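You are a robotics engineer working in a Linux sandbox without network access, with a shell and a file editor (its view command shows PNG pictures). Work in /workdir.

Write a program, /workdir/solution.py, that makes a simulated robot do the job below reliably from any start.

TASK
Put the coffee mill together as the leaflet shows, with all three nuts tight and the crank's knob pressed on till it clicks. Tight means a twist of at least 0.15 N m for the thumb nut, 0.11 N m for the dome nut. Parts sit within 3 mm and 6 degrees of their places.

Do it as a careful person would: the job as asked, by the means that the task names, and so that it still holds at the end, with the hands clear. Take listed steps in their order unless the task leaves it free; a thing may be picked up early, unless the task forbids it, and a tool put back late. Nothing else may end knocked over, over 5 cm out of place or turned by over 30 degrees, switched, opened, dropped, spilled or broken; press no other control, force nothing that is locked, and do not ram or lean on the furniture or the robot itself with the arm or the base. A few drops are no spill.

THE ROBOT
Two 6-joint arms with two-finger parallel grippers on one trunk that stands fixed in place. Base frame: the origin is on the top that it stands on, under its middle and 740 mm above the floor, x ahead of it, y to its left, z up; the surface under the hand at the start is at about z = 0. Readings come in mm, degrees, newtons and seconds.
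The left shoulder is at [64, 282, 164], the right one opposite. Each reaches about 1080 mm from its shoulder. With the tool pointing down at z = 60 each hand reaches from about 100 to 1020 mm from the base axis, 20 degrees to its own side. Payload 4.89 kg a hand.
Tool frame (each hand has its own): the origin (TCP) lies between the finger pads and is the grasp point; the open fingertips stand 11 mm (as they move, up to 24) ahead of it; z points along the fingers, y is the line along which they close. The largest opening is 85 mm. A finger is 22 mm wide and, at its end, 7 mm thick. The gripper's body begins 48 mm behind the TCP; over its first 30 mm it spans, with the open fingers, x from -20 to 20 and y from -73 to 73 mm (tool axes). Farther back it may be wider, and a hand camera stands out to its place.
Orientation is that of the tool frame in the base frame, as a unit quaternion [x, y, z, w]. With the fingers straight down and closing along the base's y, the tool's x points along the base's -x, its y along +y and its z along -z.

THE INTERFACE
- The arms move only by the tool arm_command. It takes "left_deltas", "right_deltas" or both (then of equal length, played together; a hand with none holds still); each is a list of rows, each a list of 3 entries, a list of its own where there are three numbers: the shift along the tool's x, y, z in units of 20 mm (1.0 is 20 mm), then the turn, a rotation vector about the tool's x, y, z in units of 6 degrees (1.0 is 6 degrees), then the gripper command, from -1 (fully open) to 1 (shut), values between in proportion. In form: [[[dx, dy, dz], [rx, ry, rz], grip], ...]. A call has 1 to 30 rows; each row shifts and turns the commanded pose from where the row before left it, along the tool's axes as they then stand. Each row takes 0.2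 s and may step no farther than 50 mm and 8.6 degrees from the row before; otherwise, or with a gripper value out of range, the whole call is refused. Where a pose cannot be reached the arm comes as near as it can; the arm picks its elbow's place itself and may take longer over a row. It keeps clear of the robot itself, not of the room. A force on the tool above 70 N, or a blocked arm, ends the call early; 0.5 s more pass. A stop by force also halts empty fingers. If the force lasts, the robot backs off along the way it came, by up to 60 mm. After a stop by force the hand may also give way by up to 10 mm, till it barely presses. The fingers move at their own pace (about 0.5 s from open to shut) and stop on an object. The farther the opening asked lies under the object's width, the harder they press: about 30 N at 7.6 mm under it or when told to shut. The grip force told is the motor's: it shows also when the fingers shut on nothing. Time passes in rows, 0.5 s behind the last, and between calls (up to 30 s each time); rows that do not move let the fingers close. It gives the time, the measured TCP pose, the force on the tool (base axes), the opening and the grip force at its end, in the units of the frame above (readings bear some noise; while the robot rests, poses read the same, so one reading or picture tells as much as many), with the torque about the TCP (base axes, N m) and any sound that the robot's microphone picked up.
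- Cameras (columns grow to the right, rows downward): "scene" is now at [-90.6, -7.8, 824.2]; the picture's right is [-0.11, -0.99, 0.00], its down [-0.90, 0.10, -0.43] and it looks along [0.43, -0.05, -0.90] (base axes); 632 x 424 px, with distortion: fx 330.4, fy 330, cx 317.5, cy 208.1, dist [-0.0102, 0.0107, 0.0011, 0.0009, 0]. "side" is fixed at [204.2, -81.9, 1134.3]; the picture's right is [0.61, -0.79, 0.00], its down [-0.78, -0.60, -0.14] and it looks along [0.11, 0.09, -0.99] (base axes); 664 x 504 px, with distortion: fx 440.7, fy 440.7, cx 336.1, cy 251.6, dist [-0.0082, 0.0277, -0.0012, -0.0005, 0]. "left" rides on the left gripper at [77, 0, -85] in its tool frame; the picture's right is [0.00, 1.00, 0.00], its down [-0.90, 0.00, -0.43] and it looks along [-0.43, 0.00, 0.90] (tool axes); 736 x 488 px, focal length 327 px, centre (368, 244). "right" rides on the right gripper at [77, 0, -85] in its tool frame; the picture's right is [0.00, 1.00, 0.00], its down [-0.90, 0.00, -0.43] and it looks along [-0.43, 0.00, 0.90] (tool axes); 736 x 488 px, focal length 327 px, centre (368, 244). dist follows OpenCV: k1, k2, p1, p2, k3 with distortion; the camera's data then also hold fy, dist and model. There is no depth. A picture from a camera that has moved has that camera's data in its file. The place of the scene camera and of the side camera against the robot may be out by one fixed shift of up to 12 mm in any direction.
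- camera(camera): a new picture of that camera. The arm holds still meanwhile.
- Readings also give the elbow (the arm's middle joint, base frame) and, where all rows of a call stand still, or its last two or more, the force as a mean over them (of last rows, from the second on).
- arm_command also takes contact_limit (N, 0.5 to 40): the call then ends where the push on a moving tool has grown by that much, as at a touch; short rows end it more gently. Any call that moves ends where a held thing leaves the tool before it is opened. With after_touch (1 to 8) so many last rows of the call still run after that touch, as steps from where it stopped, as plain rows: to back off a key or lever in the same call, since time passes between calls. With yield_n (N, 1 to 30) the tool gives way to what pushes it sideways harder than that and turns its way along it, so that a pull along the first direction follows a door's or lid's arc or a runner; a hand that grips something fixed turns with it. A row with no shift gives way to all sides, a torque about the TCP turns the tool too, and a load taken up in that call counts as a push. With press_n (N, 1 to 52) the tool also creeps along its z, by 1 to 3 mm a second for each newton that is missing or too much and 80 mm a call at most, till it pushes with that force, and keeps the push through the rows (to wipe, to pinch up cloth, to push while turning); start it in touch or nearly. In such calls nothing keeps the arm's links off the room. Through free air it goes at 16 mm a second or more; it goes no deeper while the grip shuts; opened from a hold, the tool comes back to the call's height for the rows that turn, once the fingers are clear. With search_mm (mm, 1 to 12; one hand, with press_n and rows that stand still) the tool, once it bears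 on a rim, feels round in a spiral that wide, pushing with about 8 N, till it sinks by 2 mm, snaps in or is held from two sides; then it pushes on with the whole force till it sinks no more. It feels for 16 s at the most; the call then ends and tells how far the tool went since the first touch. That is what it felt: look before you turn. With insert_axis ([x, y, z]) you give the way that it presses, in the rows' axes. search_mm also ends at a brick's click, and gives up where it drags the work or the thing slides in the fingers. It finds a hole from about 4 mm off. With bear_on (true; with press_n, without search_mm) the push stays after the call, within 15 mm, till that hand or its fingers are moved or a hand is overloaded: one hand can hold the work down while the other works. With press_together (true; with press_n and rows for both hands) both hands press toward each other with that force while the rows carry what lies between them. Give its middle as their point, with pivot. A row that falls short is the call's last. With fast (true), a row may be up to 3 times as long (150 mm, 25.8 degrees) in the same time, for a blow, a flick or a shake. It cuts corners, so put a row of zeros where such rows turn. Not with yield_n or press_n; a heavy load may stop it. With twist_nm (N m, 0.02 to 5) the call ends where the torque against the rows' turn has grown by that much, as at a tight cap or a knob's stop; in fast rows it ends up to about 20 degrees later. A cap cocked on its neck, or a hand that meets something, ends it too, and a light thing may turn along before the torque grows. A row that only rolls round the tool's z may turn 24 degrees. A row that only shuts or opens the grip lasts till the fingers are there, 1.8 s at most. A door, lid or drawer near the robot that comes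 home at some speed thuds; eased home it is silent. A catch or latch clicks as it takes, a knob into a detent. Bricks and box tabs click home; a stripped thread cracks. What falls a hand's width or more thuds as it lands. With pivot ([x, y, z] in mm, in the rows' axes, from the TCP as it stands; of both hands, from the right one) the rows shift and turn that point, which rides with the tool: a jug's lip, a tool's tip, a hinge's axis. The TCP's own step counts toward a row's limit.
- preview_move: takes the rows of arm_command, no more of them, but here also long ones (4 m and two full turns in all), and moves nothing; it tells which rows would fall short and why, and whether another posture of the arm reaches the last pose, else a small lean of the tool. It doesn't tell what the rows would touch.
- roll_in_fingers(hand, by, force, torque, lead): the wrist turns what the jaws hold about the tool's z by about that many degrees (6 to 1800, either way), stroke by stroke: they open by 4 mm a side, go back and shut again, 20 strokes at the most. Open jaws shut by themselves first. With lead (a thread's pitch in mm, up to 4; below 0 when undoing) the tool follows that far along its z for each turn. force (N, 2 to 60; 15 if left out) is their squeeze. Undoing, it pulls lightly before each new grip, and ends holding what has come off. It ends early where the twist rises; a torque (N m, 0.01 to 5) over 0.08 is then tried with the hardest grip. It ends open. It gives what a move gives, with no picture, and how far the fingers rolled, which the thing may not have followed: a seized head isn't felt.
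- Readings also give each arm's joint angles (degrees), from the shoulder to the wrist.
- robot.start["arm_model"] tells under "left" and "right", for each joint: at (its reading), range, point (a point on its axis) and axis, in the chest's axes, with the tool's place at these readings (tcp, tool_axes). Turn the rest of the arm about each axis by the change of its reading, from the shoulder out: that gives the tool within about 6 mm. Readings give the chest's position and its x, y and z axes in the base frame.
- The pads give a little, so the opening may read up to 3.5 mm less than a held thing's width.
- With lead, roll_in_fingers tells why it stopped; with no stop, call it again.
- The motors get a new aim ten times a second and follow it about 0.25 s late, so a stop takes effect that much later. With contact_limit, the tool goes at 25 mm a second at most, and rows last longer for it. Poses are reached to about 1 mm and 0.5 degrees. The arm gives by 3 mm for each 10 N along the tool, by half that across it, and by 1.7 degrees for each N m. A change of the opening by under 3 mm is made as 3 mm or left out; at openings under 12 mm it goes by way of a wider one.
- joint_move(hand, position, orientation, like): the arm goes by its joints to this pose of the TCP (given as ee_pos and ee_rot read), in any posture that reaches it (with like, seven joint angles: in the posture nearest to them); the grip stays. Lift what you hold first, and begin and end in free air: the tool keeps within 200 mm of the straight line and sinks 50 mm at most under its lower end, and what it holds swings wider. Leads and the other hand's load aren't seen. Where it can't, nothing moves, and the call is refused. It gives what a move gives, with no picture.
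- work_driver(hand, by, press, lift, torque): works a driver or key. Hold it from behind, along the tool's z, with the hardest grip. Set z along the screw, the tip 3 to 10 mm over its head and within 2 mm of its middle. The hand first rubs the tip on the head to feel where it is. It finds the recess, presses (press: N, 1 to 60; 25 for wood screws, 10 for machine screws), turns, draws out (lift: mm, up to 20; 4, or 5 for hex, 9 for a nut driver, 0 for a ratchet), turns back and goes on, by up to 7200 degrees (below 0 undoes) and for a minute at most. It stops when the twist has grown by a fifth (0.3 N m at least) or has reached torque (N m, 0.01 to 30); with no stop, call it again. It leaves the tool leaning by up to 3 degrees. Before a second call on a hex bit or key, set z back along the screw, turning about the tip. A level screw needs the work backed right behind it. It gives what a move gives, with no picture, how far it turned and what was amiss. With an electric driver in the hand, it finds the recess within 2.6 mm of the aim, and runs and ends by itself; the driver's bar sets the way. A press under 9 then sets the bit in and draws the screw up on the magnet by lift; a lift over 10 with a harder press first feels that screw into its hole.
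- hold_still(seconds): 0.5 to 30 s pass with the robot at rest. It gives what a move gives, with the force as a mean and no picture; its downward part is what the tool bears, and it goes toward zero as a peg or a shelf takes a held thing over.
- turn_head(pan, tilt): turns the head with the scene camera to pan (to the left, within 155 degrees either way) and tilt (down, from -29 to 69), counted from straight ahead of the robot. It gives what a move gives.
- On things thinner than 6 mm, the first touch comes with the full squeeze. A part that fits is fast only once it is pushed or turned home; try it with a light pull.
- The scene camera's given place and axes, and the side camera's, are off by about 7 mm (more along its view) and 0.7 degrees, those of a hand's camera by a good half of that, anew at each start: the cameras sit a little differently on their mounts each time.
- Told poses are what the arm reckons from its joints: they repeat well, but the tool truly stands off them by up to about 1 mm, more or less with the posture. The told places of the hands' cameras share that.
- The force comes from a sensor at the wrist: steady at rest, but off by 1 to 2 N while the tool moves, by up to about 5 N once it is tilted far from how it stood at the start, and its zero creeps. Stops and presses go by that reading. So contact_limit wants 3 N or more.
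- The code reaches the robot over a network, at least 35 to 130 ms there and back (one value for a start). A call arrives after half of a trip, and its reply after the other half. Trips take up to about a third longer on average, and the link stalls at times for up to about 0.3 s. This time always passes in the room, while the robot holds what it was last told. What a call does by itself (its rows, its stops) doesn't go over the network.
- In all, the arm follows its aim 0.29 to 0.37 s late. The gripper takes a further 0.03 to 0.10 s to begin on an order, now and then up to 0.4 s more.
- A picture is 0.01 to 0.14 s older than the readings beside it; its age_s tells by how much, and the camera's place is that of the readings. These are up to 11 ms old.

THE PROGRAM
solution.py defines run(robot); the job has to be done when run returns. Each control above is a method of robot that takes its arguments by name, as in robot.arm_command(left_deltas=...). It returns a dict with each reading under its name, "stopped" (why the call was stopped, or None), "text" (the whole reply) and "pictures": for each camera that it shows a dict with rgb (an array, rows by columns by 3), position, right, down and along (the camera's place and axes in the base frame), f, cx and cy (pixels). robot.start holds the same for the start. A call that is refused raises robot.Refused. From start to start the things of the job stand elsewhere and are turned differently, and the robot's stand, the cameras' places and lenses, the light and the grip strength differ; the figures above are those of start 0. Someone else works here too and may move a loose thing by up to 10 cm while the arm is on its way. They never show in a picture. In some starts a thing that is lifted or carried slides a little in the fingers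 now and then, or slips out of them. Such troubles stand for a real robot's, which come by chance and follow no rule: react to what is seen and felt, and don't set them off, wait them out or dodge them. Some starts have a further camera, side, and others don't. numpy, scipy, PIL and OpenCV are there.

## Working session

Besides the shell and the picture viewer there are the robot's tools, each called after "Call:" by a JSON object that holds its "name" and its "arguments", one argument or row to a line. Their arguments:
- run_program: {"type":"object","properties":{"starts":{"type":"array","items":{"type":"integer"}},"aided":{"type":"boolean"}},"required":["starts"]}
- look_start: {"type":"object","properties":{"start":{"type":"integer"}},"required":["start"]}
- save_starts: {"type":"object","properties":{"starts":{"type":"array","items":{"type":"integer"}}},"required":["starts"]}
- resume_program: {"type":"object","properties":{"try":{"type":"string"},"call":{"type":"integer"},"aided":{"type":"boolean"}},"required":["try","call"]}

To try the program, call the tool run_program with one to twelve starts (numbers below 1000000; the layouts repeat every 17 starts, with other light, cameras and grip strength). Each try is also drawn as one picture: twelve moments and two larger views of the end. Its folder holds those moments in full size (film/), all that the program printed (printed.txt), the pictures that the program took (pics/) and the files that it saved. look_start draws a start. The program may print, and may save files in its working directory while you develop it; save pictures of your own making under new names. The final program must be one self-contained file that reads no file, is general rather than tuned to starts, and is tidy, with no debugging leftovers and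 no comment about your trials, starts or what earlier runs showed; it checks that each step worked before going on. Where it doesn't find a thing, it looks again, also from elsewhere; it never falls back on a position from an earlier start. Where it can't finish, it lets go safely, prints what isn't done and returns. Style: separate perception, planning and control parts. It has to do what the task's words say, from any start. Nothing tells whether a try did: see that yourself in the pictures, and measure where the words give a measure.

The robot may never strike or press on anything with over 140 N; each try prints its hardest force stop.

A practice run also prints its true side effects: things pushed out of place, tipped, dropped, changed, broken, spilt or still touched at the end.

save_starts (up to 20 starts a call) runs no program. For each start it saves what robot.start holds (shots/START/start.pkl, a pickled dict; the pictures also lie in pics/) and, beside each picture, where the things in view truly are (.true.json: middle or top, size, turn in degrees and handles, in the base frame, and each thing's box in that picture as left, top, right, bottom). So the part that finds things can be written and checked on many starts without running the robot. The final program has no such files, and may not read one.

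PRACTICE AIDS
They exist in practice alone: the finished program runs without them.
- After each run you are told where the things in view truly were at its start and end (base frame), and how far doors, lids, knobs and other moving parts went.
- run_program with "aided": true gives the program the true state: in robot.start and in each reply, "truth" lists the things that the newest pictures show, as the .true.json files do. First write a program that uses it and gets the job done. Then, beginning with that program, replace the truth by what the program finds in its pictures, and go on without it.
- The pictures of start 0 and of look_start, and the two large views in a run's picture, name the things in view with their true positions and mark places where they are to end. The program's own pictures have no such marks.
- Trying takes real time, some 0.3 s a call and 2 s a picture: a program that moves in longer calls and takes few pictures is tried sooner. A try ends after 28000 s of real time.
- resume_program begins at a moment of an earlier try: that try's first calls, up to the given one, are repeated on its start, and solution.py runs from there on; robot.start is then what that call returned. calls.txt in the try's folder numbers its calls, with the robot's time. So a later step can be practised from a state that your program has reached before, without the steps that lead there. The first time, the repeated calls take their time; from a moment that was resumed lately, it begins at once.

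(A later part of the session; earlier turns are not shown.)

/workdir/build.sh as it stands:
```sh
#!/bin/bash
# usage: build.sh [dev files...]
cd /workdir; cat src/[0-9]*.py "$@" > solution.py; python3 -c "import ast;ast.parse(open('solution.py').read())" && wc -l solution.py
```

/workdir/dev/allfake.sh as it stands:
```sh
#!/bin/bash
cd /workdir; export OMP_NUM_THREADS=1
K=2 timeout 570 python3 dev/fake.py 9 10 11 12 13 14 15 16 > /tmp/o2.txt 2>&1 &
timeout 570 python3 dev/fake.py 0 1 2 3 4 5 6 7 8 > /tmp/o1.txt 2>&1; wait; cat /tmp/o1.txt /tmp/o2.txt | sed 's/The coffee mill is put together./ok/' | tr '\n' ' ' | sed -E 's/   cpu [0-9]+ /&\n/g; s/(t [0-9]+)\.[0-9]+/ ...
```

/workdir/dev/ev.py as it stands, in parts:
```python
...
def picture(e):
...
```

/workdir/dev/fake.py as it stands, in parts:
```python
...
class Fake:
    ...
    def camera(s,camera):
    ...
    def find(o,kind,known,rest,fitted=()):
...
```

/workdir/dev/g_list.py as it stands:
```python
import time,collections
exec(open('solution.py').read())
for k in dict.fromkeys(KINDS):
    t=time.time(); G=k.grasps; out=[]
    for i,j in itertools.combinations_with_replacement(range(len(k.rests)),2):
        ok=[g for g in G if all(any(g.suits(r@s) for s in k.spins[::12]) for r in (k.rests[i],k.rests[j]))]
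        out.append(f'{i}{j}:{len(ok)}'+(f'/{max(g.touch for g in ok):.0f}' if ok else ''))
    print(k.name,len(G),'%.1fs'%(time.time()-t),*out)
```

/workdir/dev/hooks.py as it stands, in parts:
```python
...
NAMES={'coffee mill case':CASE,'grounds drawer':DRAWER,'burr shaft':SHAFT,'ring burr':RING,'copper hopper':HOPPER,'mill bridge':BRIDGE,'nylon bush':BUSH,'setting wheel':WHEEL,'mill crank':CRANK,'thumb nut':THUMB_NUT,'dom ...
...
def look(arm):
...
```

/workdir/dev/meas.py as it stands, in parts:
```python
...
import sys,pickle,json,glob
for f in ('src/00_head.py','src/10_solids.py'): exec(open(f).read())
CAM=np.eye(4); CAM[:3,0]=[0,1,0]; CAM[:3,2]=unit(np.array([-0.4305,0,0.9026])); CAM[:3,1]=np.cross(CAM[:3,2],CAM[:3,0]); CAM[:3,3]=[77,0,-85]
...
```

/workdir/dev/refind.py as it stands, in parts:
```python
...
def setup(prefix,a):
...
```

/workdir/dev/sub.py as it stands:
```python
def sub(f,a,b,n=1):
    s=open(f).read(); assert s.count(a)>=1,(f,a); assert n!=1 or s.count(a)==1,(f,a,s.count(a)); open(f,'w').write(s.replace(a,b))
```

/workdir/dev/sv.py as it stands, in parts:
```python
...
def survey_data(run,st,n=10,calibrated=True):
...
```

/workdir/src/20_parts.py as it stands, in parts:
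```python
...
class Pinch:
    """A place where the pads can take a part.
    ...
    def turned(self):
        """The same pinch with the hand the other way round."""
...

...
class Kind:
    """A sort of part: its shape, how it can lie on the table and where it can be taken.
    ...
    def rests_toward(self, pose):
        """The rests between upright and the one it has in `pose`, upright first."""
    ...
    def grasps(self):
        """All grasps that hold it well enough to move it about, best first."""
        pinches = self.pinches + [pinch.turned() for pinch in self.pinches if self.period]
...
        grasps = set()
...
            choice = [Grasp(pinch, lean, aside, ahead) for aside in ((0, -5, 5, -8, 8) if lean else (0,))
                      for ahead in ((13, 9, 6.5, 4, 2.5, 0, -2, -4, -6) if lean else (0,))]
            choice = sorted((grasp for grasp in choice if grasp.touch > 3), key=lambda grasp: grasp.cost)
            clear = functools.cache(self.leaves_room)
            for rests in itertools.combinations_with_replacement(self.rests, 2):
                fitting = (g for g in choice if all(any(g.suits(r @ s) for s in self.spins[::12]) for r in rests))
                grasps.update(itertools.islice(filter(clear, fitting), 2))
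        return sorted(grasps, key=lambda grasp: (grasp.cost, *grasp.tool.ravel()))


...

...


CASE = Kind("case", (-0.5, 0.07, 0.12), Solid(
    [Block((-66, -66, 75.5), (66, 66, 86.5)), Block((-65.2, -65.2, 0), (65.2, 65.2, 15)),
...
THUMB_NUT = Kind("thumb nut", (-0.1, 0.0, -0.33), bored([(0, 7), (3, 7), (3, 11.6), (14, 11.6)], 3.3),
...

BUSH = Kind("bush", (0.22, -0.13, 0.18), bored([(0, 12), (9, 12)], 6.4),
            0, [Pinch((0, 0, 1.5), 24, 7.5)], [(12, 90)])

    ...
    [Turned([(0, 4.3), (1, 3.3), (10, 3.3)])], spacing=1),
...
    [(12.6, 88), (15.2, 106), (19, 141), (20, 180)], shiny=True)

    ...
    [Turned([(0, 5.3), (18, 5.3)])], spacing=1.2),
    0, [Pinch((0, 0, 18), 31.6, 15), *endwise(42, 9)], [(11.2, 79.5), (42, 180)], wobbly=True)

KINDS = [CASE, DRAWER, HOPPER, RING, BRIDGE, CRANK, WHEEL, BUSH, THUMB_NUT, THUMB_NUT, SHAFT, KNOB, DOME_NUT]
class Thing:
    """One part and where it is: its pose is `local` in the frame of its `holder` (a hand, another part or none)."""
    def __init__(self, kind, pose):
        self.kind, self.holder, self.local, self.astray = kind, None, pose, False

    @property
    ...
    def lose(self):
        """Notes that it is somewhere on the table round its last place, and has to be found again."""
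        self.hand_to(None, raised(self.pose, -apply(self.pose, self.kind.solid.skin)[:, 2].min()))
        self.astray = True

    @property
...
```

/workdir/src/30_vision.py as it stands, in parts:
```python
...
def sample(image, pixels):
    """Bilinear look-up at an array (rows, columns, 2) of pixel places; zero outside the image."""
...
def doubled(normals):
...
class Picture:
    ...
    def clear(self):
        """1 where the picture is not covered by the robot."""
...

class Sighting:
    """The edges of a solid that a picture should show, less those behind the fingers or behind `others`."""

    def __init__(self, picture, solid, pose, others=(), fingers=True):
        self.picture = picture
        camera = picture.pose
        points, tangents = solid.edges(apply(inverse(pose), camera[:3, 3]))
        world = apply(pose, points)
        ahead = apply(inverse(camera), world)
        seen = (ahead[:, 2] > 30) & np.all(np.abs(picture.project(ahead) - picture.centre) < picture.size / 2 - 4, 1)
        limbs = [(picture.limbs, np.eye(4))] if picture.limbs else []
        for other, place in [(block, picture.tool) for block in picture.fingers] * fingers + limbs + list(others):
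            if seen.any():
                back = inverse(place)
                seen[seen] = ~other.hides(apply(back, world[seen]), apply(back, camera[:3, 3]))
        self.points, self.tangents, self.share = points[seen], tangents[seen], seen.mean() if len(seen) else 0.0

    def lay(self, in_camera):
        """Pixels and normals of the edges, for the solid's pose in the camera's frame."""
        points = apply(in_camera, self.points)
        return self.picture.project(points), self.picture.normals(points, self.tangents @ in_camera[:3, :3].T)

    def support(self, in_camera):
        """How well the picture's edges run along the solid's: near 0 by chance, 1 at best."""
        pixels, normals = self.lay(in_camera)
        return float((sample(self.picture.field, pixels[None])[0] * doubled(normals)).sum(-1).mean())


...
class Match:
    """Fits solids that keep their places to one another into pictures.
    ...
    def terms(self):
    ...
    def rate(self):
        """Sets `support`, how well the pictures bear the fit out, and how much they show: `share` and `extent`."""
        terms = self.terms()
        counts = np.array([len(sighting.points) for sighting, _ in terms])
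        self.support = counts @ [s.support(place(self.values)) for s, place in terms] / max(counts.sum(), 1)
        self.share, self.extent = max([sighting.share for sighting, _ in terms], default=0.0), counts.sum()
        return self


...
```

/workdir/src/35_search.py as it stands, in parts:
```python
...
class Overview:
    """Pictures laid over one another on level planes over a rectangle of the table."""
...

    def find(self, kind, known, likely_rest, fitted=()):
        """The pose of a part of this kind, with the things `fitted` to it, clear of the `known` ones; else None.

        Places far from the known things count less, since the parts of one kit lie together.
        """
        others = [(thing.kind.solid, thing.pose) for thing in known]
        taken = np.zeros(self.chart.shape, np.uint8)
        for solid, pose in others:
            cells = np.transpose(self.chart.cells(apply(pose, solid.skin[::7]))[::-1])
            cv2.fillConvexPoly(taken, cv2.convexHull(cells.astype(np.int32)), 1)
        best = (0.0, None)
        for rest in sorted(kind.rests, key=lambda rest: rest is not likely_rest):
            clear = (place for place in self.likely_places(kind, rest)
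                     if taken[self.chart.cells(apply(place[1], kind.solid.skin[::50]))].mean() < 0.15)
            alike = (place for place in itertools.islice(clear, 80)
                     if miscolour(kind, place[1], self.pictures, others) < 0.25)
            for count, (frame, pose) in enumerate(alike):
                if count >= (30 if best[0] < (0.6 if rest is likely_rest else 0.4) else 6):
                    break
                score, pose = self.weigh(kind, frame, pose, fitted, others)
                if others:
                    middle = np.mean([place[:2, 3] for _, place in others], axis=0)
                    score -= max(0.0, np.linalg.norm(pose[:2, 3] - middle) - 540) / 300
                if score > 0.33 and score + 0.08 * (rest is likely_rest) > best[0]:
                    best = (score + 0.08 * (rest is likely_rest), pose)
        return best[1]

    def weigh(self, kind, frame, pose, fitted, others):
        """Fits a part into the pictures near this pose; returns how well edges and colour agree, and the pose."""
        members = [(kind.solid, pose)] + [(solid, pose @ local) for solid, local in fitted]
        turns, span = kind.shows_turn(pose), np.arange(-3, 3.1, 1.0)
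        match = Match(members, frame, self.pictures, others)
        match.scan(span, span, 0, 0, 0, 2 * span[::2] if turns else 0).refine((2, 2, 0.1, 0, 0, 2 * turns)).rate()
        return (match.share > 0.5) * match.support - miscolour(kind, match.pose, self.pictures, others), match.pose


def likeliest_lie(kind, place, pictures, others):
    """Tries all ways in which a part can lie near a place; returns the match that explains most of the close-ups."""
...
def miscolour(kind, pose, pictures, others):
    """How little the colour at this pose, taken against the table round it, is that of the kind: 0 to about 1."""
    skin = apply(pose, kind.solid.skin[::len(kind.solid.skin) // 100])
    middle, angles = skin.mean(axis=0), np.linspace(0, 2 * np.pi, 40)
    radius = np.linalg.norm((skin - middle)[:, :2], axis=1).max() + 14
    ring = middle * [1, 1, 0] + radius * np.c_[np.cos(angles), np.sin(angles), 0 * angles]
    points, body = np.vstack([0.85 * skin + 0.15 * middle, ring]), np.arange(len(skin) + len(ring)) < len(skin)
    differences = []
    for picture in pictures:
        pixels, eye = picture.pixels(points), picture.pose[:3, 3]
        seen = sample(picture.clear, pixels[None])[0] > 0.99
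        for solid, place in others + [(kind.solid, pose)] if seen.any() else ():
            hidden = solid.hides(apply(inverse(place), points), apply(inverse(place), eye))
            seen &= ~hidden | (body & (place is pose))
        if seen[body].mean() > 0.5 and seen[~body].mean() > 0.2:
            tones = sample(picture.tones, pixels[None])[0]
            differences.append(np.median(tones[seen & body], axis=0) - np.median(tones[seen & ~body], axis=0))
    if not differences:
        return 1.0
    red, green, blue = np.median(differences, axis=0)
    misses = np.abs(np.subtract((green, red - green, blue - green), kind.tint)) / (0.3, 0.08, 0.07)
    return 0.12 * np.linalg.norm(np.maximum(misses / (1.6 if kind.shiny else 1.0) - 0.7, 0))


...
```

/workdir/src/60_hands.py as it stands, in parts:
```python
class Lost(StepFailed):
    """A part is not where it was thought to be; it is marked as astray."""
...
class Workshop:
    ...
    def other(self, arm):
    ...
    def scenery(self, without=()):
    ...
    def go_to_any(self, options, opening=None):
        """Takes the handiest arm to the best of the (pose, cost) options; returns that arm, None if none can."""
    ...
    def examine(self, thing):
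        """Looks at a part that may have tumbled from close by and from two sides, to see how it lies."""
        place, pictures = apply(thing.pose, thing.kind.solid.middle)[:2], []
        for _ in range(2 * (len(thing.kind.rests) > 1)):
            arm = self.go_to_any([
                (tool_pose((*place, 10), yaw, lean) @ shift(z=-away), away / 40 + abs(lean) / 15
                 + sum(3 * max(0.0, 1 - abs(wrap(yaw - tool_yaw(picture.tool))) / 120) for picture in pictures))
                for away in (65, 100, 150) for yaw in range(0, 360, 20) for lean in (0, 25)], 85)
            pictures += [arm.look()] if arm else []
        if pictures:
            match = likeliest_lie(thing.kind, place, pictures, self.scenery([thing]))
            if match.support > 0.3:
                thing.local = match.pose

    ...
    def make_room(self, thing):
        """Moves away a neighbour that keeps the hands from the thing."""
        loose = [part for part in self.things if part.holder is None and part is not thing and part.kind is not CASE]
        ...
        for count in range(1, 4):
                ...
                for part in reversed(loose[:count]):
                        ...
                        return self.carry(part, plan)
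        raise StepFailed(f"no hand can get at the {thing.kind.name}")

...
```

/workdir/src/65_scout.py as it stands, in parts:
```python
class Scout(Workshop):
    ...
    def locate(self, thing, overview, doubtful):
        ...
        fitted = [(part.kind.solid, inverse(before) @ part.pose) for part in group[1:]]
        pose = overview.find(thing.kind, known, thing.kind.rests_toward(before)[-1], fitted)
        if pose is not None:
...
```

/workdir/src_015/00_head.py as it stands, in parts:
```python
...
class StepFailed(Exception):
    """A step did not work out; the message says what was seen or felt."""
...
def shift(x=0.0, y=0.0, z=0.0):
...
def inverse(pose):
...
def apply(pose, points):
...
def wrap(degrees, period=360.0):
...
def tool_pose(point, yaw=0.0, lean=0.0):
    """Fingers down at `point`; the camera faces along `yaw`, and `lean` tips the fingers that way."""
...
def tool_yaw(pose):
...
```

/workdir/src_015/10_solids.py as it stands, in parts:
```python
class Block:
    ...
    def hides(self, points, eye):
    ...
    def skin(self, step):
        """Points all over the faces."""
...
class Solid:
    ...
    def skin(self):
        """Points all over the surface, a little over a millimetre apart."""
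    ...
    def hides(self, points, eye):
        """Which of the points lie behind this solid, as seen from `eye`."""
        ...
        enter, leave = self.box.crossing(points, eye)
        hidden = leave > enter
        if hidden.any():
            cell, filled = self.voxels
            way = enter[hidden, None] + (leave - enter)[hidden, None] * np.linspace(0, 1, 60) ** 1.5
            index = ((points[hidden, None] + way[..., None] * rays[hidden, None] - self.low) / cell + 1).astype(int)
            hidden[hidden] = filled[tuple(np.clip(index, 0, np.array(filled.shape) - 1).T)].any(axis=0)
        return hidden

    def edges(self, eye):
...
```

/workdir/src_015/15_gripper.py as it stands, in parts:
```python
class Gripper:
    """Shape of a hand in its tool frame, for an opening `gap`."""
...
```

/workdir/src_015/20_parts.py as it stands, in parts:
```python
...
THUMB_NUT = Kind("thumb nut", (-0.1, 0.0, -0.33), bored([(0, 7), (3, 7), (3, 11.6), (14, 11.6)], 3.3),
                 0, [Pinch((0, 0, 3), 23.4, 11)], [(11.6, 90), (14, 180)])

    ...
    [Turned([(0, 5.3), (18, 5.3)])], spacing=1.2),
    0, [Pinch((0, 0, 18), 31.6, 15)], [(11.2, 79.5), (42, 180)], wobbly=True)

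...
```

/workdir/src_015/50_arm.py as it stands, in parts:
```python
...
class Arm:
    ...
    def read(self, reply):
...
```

```bash
cd /workdir && cat > /tmp/e1.py <<'EOF'
import sys; sys.path.insert(0,'dev')
from sub import sub
f='src/20_parts.py'
sub(f,'''        leans = [12, 24, 34, 45, 56] + [70, 90, 110, 128, 135, 156] * (len(self.rests) > 1)
        grasps = set()
        for pinch, lean in itertools.product(pinches, [0, 180, *leans, *np.negative(leans)]):
''','''        leans = [0, 12, 24, 34, 45, 56] + [70, 90, 110, 128, 135, 156, 180] * (len(self.rests) > 1)
        grasps = set()
        for pinch, lean in itertools.product(pinches, leans + [-lean for lean in leans if lean % 180]):
''')
sub(f,'''CASE = Kind("case"''','''def endwise(length, radius):
    """The pinches from end to end of a turned part that lies on its side; its ends are flat within `radius`."""
    pinch = Pinch((radius, 0, length / 2), length, 2 * radius, 90, 90, cost=2)
    return [pinch, pinch.turned()]


CASE = Kind("case"''')
sub(f,'0, [Pinch((0, 0, 3), 23.4, 11)], [(11.6, 90), (14, 180)])','0, [Pinch((0, 0, 3), 23.4, 11), *endwise(14, 7)], [(11.6, 90), (14, 180)])')
sub(f,'0, [Pinch((0, 0, 1.5), 25.5, 9.5)], [(12.6, 88), (15.2, 106), (19, 141), (20, 180)], shiny=True)','0, [Pinch((0, 0, 1.5), 25.5, 9.5), *endwise(20, 4)],\n    [(12.6, 88), (15.2, 106), (19, 141), (20, 180)], shiny=True)')
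sub(f,'0, [Pinch((0, 0, 18), 31.6, 15)], [(11.2','0, [Pinch((0, 0, 18), 31.6, 15), *endwise(42, 9)], [(11.2')
EOF
python3 /tmp/e1.py && ./build.sh dev/hooks.py dev/exp7.py && python3 dev/g_list.py && python3 dev/replan.py knob:016:100:111
```

```text
2422 solution.py
case 36 4.8s 00:36/14
drawer 204 2.5s 00:204/23
hopper 76 1.5s 00:42/15 01:40/15 02:32/15 03:0 11:56/15 12:48/15 13:0 22:54/15 23:6/8 33:18/8
ring burr 61 0.3s 00:21/16 01:12/16 02:0 11:46/16 12:8/13 22:14/13
bridge 66 0.5s 00:66/8
crank 294 2.7s 00:230/13 01:20/13 02:24/13 11:54/13 12:0 22:54/13
setting wheel 41 0.2s 00:9/6 01:2/4 11:34/6
bush 43 0.1s 00:11/8 01:0 11:32/8
thumb nut 143 0.4s 00:25/11 01:10/7 02:0 11:114/14 12:2/4 22:16/9
burr shaft 89 0.5s 00:45/24 01:16/17 11:60/18
knob 123 0.6s 00:21/15 01:16/15 02:0 11:106/18 12:8/15 22:20/15
dome nut 148 0.6s 00:15/10 01:4/5 02:0 03:0 04:0 11:110/10 12:98/10 13:58/10 14:8/10 22:110/10 23:70/10 24:20/10 33:84/10 34:26/10 44:27/10
== knob ['016', '100', '111'] [ 464. -145.   11.] up 0.18 reach True
ok
[0 0s] TAKE knob left cost 13.4 lean 156 touch 9.6 yaw -168>180 from (464 -145 11) to (405 -29 11) cpu 12
[14 28s] TAKE knob left cost 4.0 lean 24 touch 15.0 yaw -90>-105 from (405 -29 11) to (405 -25 0) cpu 16
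 t 16
```

```bash
cd /workdir && python3 - <<'EOF'
import sys; sys.path.insert(0,'dev')
from sub import sub
sub('src/20_parts.py','0, [Pinch((0, 0, 1.5), 24, 7.5)], [(12, 90)])','0, [Pinch((0, 0, 1.5), 24, 7.5)], [(8.5, 45), (12, 90)])')
EOF
grep -E "camera|FIND|LIE|DROP" runs/016_start103/log.txt | awk '{n=substr($1,2)+0; if((n>=49&&n<=60)||(n>=166&&n<=207)) print}' | cut -c1-130; grep -E "camera|FIND|LIE|DROP" runs/016_start101/log.txt | awk '{n=substr($1,2)+0; if((n>=378&&n<=392)) print}' | cut -c1-130;  grep -E "camera|FIND|LIE|DROP" runs/016_start102/log.txt | awk '{n=substr($1,2)+0; if((n>=360&&n<=372)) print}' | cut -c1-130; grep -E "camera|FIND|LIE|DROP" runs/016_start100/log.txt | awk '{n=substr($1,2)+0; if((n>=272&&n<=280)) print}' | cut -c1-130
```

```text
[49 151s] DROP dome nut h 110 lean 25
[52 155s] camera right
[54 158s] camera right
[56 161s] camera right
[56 161s]     FIND dome nut (313 -243 0) yaw -0 up 1.0 (0.54) next 0.48 18
[58 167s] camera right
[60 172s] camera right
[60 172s]     LIE dome nut up -0.28 sup 0.43 n 293
[60 172s] DROPPED dome nut belief (311 -238 12) tilt 106 truth (311 -239 12) tilt 141
[166 406s] DROP dome nut h 219 lean 0
[168 410s] camera right
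[170 413s] camera right
[172 416s] camera right
[172 416s]     FIND dome nut (423 -311 0) yaw 0 up 1.0 (0.44) next 0.43 38
[174 424s] camera right
[176 429s] camera right
[176 429s]     LIE dome nut up 0.03 sup 0.48 n 213
[176 429s] DROPPED dome nut belief (423 -308 13) tilt 88 truth (422 -310 10) tilt 180
[178 440s] camera right
[181 444s] camera right
[183 449s] camera right
[188 456s] camera right
[190 462s] camera right
[190 462s]     LIE dome nut up 0.03 sup 0.48 n 214
[194 482s] camera left
[194 482s] DROP TROUBLE dome nut the dome nut is no longer in its place belief (431 -209 13) tilt 88 truth (430 -205 10) tilt 180
[199 489s] camera left
[201 492s] camera left
[203 496s] camera left
[203 496s]     FIND dome nut (305 -138 13) yaw -97 up 0.0 (0.73) next 0.56 18
[205 502s] camera left
[207 509s] camera left
[207 509s]     LIE dome nut up 1.00 sup 0.44 n 214
[378 926s] DROP hopper h 168 lean 25
[380 929s] camera right
[382 932s] camera right
[384 936s] camera right
[384 936s]     FIND hopper None () next 0.00 0
[386 943s] camera right
[388 947s] camera right
[390 951s] camera right
[392 956s] camera right
[360 855s] DROP hopper h 158 lean 25
[363 865s] camera right
[365 868s] camera right
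[367 871s] camera right
[367 871s]     FIND hopper None () next 0.32 2
[367 871s]     FIND setting wheel None () next 0.00 0
[367 871s]     FIND knob (280 -114 11) yaw 19 up 0.2 (0.52) next 0.21 24
[369 879s] camera right
[371 882s] camera right
[272 657s] DROP crank h 131 lean -40
[274 661s] camera left
[276 664s] camera left
[278 667s] camera left
[278 667s]     FIND crank (432 420 0) yaw -1 up 1.0 (0.42) next 0.19 9
[278 667s] DROPPED crank belief (473 419 13) tilt 0 truth (475 426 11) tilt 90
```

```bash
cd /workdir && python3 dev/refind.py dome 016:103:52:3 016:103:168:3 016:103:199:3 && cp v/e.png v/e1.png; python3 dev/refind.py hopper 016:101:380:3 016:102:363:3 && cp v/e.png v/e2.png;  python3 dev/refind.py crank 016:100:274:3 && cp v/e.png v/e3.png; python3 -c "
from PIL import Image; import numpy as np
Image.fromarray(np.vstack([np.array(Image.open(f'v/e{k}.png')) for k in (1,2,3)])).save('v/e.png')"
```

```text
016:103:52:3 truth ([311.0, -239.0, 12.0], 141) t 8.0
  0.62 [ 311. -240.   11.] tilt 141 <
  0.46 [ 297. -146.   12.] tilt 106 
  0.39 [ 328. -150.   12.] tilt 106 
016:103:168:3 truth ([422.0, -310.0, 10.0], 180) t 4.4
  0.59 [ 421. -311.   10.] tilt 180 <
  0.43 [ 304. -146.   12.] tilt 106 
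  0.34 [ 329. -304.   10.] tilt 0 
016:103:199:3 truth ([430.0, -205.0, 10.0], 180) t 2.9
  0.76 [ 430. -206.   10.] tilt 180 
  0.73 [ 304. -148.   13.] tilt 88 <
  0.56 [ 334. -152.   13.] tilt 88 
016:101:380:3 truth ([371.0, 4.0, 30.0], 174) t 7.7
  -0.14 [542.  -8.  35.] tilt 60 
  -0.35 [544.  15.  35.] tilt 60 
  -0.35 [ 563. -224.   35.] tilt 60 
016:102:363:3 truth ([364.0, -244.0, 20.0], 180) t 2.8
  0.82 [ 364. -244.   20.] tilt 180 <
  0.50 [ 360. -237.   35.] tilt 60 
  0.30 [ 343. -248.   20.] tilt 0 
016:100:274:3 truth ([475.0, 426.0, 11.0], 90) t 8.5
  0.62 [473. 425.  12.] tilt 90 <
  0.48 [475. 411.  12.] tilt 90 
  0.23 [451. 401.  12.] tilt 90 
```

View /workdir/v/e.png

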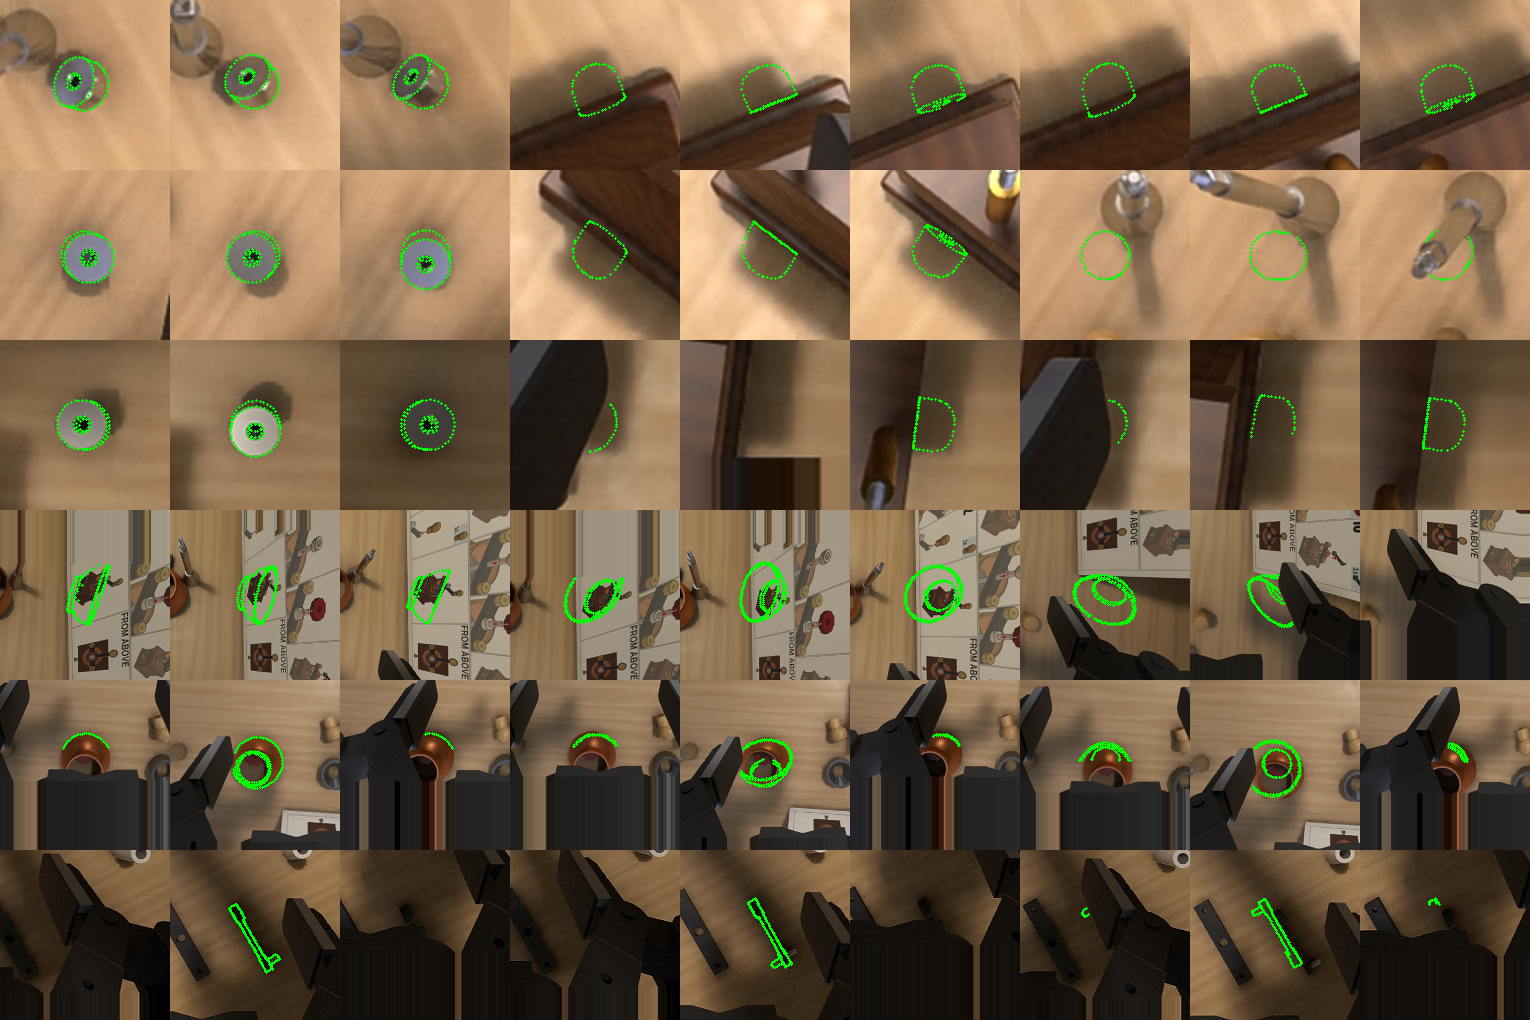

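```bash
cd /workdir && sed -n 20,60p dev/sv.py; cat > dev/cov.py <<'EOF'
# compare plain and one-way-discounted support of the candidates weighed by find()
import sys; ARGS=sys.argv[1:]; sys.argv=['x']
exec(open('dev/refind.py').read())
def stats(match):
    S=C=N=0
    for s,place in match.terms():
        px,n=s.lay(place(match.values)); f=sample(s.picture.field,px[None])[0]; d=doubled(n); k=len(px)
        S+=k*(f*d).sum(-1).mean(); C+=k*((f*d).sum(-1).mean()-f.mean(0)@d.mean(0)); N+=k*np.array([1,1-d.mean(0)@d.mean(0)])
    return (S/N[0],C/N[1],N[1]/N[0]) if np.ndim(N) else (0,0,0)
W=[]; _r=Match.rate
def rate(m): _r(m); W.append(stats(m)); return m
Match.rate=rate; _w=Overview.weigh; R=[]
def weigh(o,*a): r=_w(o,*a); R.append((*r,W[-1])); return r
Overview.weigh=weigh
def report(kind,centres):
    good=[r for r in R if any(np.linalg.norm(apply(r[1],kind.solid.middle)[:2]-c[:2])<7 for c in centres)]
    bad=[r for r in R if all(np.linalg.norm(apply(r[1],kind.solid.middle)[:2]-c[:2])>25 for c in centres)]
    f=lambda r:'%.2f (s %.2f c %.2f v %.2f)'%(r[0],*r[2])
    new=lambda r:r[0]-r[2][0]+r[2][1]
    print('  %-13s'%kind.name,'true',f(max(good,key=lambda r:r[0])) if good else None,'| false',*([f(max(bad,key=lambda r:r[0])),f(max(bad,key=new))] if bad else []),flush=True); R.clear()
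for a in ARGS:
    pre,rest=a.split(':',1); kind,P,me,known,T=setup(pre,rest); c=me[:2,3]
    Overview(P,c-170,c+170).find(kind,known,kind.rests_toward(me)[-1]); report(kind,[np.array(T['centre'])])
EOF
python3 dev/cov.py dome:016:103:52:3 dome:016:103:168:3 dome:016:103:199:3 hopper:016:102:363:3 crank:016:100:274:3 dome:016:102:52:3 dome:016:101:170:3 knob:016:100:103:3 burr:016:103:275:3 burr:016:100:213:3 bridge:016:100:260:3 thumb:016:100:142:3
```

```text
        for t in e['truth'] or []:
            key=[k for k in T if k[0]==t['name'] and (t['name']!='thumb nut' and t['name'] in NAMES or np.linalg.norm(np.subtract(k[1],t['centre']))<20)]
            T[key[0] if key else (t['name'],tuple(t['centre']))]=t
    return P[:n],P[n:],list(T.values())
  dome nut      true 0.62 (s 0.63 c 0.63 v 1.00) | false 0.46 (s 0.47 c 0.31 v 0.84) 0.32 (s 0.33 c 0.37 v 0.94)
  dome nut      true 0.59 (s 0.77 c 0.77 v 0.99) | false 0.43 (s 0.49 c 0.30 v 0.80) 0.34 (s 0.36 c 0.35 v 0.93)
  dome nut      true 0.76 (s 0.79 c 0.79 v 0.99) | false 0.73 (s 0.74 c 0.59 v 0.71) 0.73 (s 0.74 c 0.59 v 0.71)
  hopper        true 0.82 (s 0.86 c 0.86 v 0.95) | false 0.26 (s 0.29 c 0.14 v 0.68) 0.10 (s 0.23 c 0.30 v 0.57)
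  crank         true 0.62 (s 0.62 c 0.60 v 0.37) | false 0.29 (s 0.52 c 0.18 v 0.45) 0.19 (s 0.25 c 0.09 v 0.71)
  dome nut      true 0.49 (s 0.49 c 0.48 v 0.95) | false 0.37 (s 0.43 c 0.33 v 0.79) 0.29 (s 0.33 c 0.35 v 0.90)
  dome nut      true 0.56 (s 0.60 c 0.61 v 0.99) | false 0.17 (s 0.18 c 0.20 v 0.98) 0.17 (s 0.18 c 0.20 v 0.98)
  knob          true 0.47 (s 0.47 c 0.49 v 0.93) | false 0.18 (s 0.21 c 0.19 v 0.99) 0.15 (s 0.23 c 0.24 v 0.98)Traceback (most recent call last):
  File "/workdir/dev/cov.py", line 23, in <module>
    Overview(P,c-170,c+170).find(kind,known,kind.rests_toward(me)[-1]); report(kind,[np.array(T['centre'])])
                                                                                              ~^^^^^^^^^^
TypeError: 'NoneType' object is not subscriptable
```

```bash
cd /workdir && cat > /tmp/e2.py <<'EOF'
import sys; sys.path.insert(0,'dev')
from sub import sub
f='src/30_vision.py'
sub(f,'''    def support(self, in_camera):
        """How well the picture's edges run along the solid's: near 0 by chance, 1 at best."""
        pixels, normals = self.lay(in_camera)
        return float((sample(self.picture.field, pixels[None])[0] * doubled(normals)).sum(-1).mean())
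''','''    def directions(self, in_camera):
        """The edge field that the picture has along the solid's edges, and the one that it should have."""
        pixels, normals = self.lay(in_camera)
        return np.array([sample(self.picture.field, pixels[None])[0], doubled(normals)])
''')
sub(f,'''        """Sets `support`, how well the pictures bear the fit out, and how much they show: `share` and `extent`."""
        terms = self.terms()
        counts = np.array([len(sighting.points) for sighting, _ in terms])
        self.support = counts @ [s.support(place(self.values)) for s, place in terms] / max(counts.sum(), 1)
        self.share, self.extent = max([sighting.share for sighting, _ in terms], default=0.0), counts.sum()
        return self
''','''        """Sets how well the pictures bear the fit out, from near 0 by chance to 1, and how much they show of it.

        `support` counts all edges alike; `merit` leaves out what a straight edge or shadow would give as well.
        """
        terms = self.terms()
        views = [sighting.directions(place(self.values)) for sighting, place in terms]
        varying = [view - view.mean(axis=1, keepdims=True) for view in views]
        self.support, self.merit = (sum((seen * due).sum() for seen, due in pairs)
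                                    / max(sum((due * due).sum() for _, due in pairs), 1) for pairs in (views, varying))
        self.share = max([sighting.share for sighting, _ in terms], default=0.0)
        self.extent = sum(view.shape[1] for view in views)
        return self
''')
f='src/35_search.py'
sub(f,'''    def find(self, kind, known, likely_rest, fitted=()):
        """The pose of a part of this kind, with the things `fitted` to it, clear of the `known` ones; else None.

        Places far from the known things count less, since the parts of one kit lie together.
        """''','''    def find(self, kind, known, likely_rest, fitted=(), misses=()):
        """The pose of a part of this kind, with the things `fitted` to it, clear of the `known` ones; else None.

        Places far from the known things count less, since the parts of one kit lie together, and so do the
        `misses`, where it was not to be had before.
        """''')
sub(f,'''                if score > 0.33 and score + 0.08 * (rest is likely_rest) > best[0]:
                    best = (score + 0.08 * (rest is likely_rest), pose)
''','''                doubt = sum(np.linalg.norm(pose[:2, 3] - miss) < 20 for miss in misses)
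                rank = (score + 0.08 * (rest is likely_rest)) * 0.8 ** doubt
                if score > 0.33 and rank > best[0]:
                    best = (rank, pose)
''')
sub(f,'''        return (match.share > 0.5) * match.support - miscolour(kind, match.pose, self.pictures, others), match.pose
''','''        fit = (match.share > 0.5) * min(match.support, match.merit)
        return fit - miscolour(kind, match.pose, self.pictures, others), match.pose
''')
f='src/20_parts.py'
sub(f,'''        self.kind, self.holder, self.local, self.astray = kind, None, pose, False
''','''        self.kind, self.holder, self.local = kind, None, pose
        self.astray, self.misses = False, []
''')
sub(f,'''        """Notes that it is somewhere on the table round its last place, and has to be found again."""
''','''        """Notes that it is somewhere on the table round its last place, and has to be found again."""
        if self.holder is None:
            self.misses.append(self.pose[:2, 3])
''')
f='src/65_scout.py'
sub(f,'thing.kind.rests_toward(before)[-1], fitted)','thing.kind.rests_toward(before)[-1], fitted, thing.misses)')
f='src/60_hands.py'
sub(f,'''        place, pictures = apply(thing.pose, thing.kind.solid.middle)[:2], []
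        for _ in range(2 * (len(thing.kind.rests) > 1)):
            arm = self.go_to_any([
                (tool_pose((*place, 10), yaw, lean) @ shift(z=-away), away / 40 + abs(lean) / 15
                 + sum(3 * max(0.0, 1 - abs(wrap(yaw - tool_yaw(picture.tool))) / 120) for picture in pictures))
                for away in (65, 100, 150) for yaw in range(0, 360, 20) for lean in (0, 25)], 85)
            pictures += [arm.look()] if arm else []
        if pictures:
            match = likeliest_lie(thing.kind, place, pictures, self.scenery([thing]))
''','''        place, pictures, others = apply(thing.pose, thing.kind.solid.middle)[:2], [], self.scenery([thing])

        def view(away, yaw, lean):
            pose = tool_pose((*place, 10), yaw, lean) @ shift(z=-away)
            blocked = hidden(apply(thing.pose, thing.kind.solid.skin[::90]), (pose @ Gripper.CAMERA)[:3, 3], others)
            same = sum(max(0.0, 1 - abs(wrap(yaw - tool_yaw(picture.tool))) / 120) for picture in pictures)
            return pose, away / 40 + abs(lean) / 15 + 3 * same + 8 * blocked.mean()

        for _ in range(2 * (len(thing.kind.rests) > 1)):
            arm = self.go_to_any([view(away, yaw, lean) for away in (65, 100, 150) for yaw in range(0, 360, 20)
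                                  for lean in (0, 25)], 85)
            pictures += [arm.look()] if arm else []
        if pictures:
            match = likeliest_lie(thing.kind, place, pictures, others)
''')
sub(f,'''        raise StepFailed(f"no hand can get at the {thing.kind.name}")''','''        raise Lost(thing, "lies where no hand can get at it")''')
f='src/30_vision.py'
sub(f,'''class Sighting:
''','''def hidden(points, eye, others):
    """Which of the points lie behind one of the `others`, given as (solid, pose) pairs, as seen from `eye`."""
    behind = np.zeros(len(points), bool)
    for solid, pose in others:
        if not behind.all():
            back = inverse(pose)
            behind[~behind] = solid.hides(apply(back, points[~behind]), apply(back, eye))
    return behind


class Sighting:
''')
sub(f,'''        for other, place in [(block, picture.tool) for block in picture.fingers] * fingers + limbs + list(others):
            if seen.any():
                back = inverse(place)
                seen[seen] = ~other.hides(apply(back, world[seen]), apply(back, camera[:3, 3]))
''','''        hand = [(block, picture.tool) for block in picture.fingers] * fingers
        seen[seen] = ~hidden(world[seen], camera[:3, 3], hand + limbs + list(others))
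''')
f='src/35_search.py'
sub(f,'''        for solid, place in others + [(kind.solid, pose)] if seen.any() else ():
            hidden = solid.hides(apply(inverse(place), points), apply(inverse(place), eye))
            seen &= ~hidden | (body & (place is pose))
''','''        seen[seen] = ~hidden(points[seen], eye, others)
        seen[seen & ~body] = ~hidden(points[seen & ~body], eye, [(kind.solid, pose)])
''')
f='src/10_solids.py'
sub(f,'''        hidden = leave > enter
        if hidden.any():
            cell, filled = self.voxels
            way = enter[hidden, None] + (leave - enter)[hidden, None] * np.linspace(0, 1, 60) ** 1.5
            index = ((points[hidden, None] + way[..., None] * rays[hidden, None] - self.low) / cell + 1).astype(int)
            hidden[hidden] = filled[tuple(np.clip(index, 0, np.array(filled.shape) - 1).T)].any(axis=0)
        return hidden
''','''        behind = leave > enter
        if behind.any():
            cell, filled = self.voxels
            way = enter[behind, None] + (leave - enter)[behind, None] * np.linspace(0, 1, 60) ** 1.5
            index = ((points[behind, None] + way[..., None] * rays[behind, None] - self.low) / cell + 1).astype(int)
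            behind[behind] = filled[tuple(np.clip(index, 0, np.array(filled.shape) - 1).T)].any(axis=0)
        return behind
''')
EOF
python3 /tmp/e2.py && grep -n "\.support(" src/*.py dev/hooks.py dev/exp7.py; cat > dev/detect.py <<'EOF'
# initial detection on the survey pictures of earlier runs, against the truth
import sys; ARGS=sys.argv[1:]
exec(open('dev/sv.py').read())
W=[]; _w=Overview.weigh
def weigh(o,*a): r=_w(o,*a); W.append(r); return r
Overview.weigh=weigh
for a in ARGS:
    run,st=a.split(':'); P,_,T=survey_data(run,int(st),12); t0=time.time(); O=Overview(P,(0,-600),(640,600)); things=[]; out=[]
    for kind in KINDS:
        W.clear(); r=O.find(kind,things,kind.usual_rest)
        if r is None: out.append(f'{kind.name}:NONE'); continue
        things.append(Thing(kind,r)); mid=apply(r,kind.solid.middle); mine=[w for w,p in W if p is r][0]
        TT=[t for t in T if NAMES.get(t['name']) is kind]; err=min([np.linalg.norm(mid[:2]-t['centre'][:2]) for t in TT] or [-1])
        nxt=max([w for w,p in W if all(np.linalg.norm(apply(p,kind.solid.middle)[:2]-t['centre'][:2])>25 for t in TT)]+[0]) if TT else 0
        tilt=np.degrees(np.arccos(np.clip(r[2,2],-1,1))); tt=min(TT,key=lambda t:np.linalg.norm(mid[:2]-t['centre'][:2]))['tilt'] if TT else tilt
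        out.append(f'{kind.name[:4]} {mine:.2f}/{nxt:.2f}'.replace('0.','.')+(f' ERR{err:.0f}' if err>4 else '')+(f' TILT{tilt:.0f}v{tt}' if abs(tilt-tt)>10 else ''))
    print(a,'%.0fs'%(time.time()-t0),*out,flush=True)
EOF
export OMP_NUM_THREADS=1; (python3 dev/detect.py 015:29 015:30 015:31 015:38 016:100 > /tmp/d1.txt 2>&1 &  python3 dev/detect.py 016:101 016:102 016:103 014:17 014:18 > /tmp/d2.txt 2>&1; wait); cat /tmp/d1.txt /tmp/d2.txt
```

```text
015:29 79s case .70/.00 draw .71/.00 hopp .89/.00 ring .80/.32 brid .74/.27 cran .63/.05 sett .69/.00 bush .81/.35 thum .81/.00 thum .76/.00 burr .59/.30 knob .45/.18 dome .76/.39
015:30 75s case .73/.00 draw .68/.00 hopp .82/.00 ring .88/.20 brid .73/.23 cran .60/.13 sett .80/.00 bush .76/.35 thum .77/.00 thum .77/.00 burr .64/.29 knob .48/.17 dome .72/.37
015:31 72s case .68/.00 draw .68/.00 hopp .86/.00 ring .76/.17 brid .76/.27 cran .69/.00 sett .81/.09 bush .84/.37 thum .73/.00 thum .65/.00 burr .62/.41 knob .51/.19 dome .72/.40
015:38 73s case .70/.00 draw .72/.21 hopp .86/.00 ring .83/.39 brid .78/.26 cran .66/.18 sett .78/.00 bush .88/.45 thum .75/.00 thum .72/.00 burr .61/.48 knob .43/.18 dome .69/.45
016:100 68s case .72/.00 draw .73/.00 hopp .87/.00 ring .82/.21 brid .78/.23 cran .70/.00 sett .67/.01 bush .78/.34 thum .78/.02 thum .76/.02 burr .65/.30 knob .43/.17 dome .75/.37
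016:101 81s case .72/.00 draw .63/.00 hopp .90/.00 ring .85/.34 brid .74/.27 cran .62/.12 sett .81/.00 bush .74/.30 thum .81/.15 thum .72/.15 burr .62/.27 knob .47/.20 dome .73/.38
016:102 76s case .70/.00 draw .67/.00 hopp .90/.00 ring .81/.21 brid .70/.20 cran .64/.00 sett .83/.00 bush .75/.39 thum .75/.01 thum .73/.01 burr .62/.28 knob .50/.23 dome .77/.36
016:103 73s case .73/.00 draw .69/.00 hopp .86/.00 ring .85/.32 brid .78/.24 cran .68/.14 sett .76/.00 bush .82/.27 thum .77/.08 thum .77/.08 burr .60/.29 knob .43/.14 dome .77/.48
014:17 74s case .74/.00 draw .69/.00 hopp .86/.00 ring .70/.32 brid .77/.26 cran .68/.06 sett .82/.00 bush .78/.30 thum .77/.16 thum .68/.16 burr .56/.29 knob .51/.18 dome .75/.45
014:18 72s case .73/.00 draw .69/.00 hopp .83/.00 ring .80/.28 brid .68/.21 cran .56/.10 sett .76/.00 bush .76/.30 thum .75/.21 thum .66/.21 burr .60/.25 knob .42/.11 dome .75/.44
```

```bash
cd /workdir && ./build.sh dev/hooks.py dev/exp7.py && bash dev/allfake.sh
```

```text
2447 solution.py
0 ok t 714 calls 304 cpu 48    cpu 49 
1 ok t 654 calls 277 cpu 80    cpu 32 
2 ok t 676 calls 287 cpu 109    cpu 29 
3 ok t 649 calls 279 cpu 143    cpu 35 
4 ok t 723 calls 313 cpu 184    cpu 41 
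5 ok t 676 calls 291 cpu 216    cpu 33 
6 ok t 700 calls 297 cpu 258    cpu 42 
7 ok t 796 calls 338 cpu 309    cpu 52 
8 ok t 707 calls 307 cpu 343    cpu 35 
9 ok t 676 calls 292 cpu 44    cpu 45 
10 ok t 667 calls 286 cpu 82    cpu 38 
11 ok t 729 calls 307 cpu 124    cpu 43 
12 ok t 653 calls 276 cpu 149    cpu 26 
13 ok t 663 calls 288 cpu 183    cpu 34 
14 ok t 684 calls 290 cpu 216    cpu 34 
15 ok t 724 calls 307 cpu 266    cpu 51 
16 ok t 678 calls 288 cpu 293    cpu 27 
```

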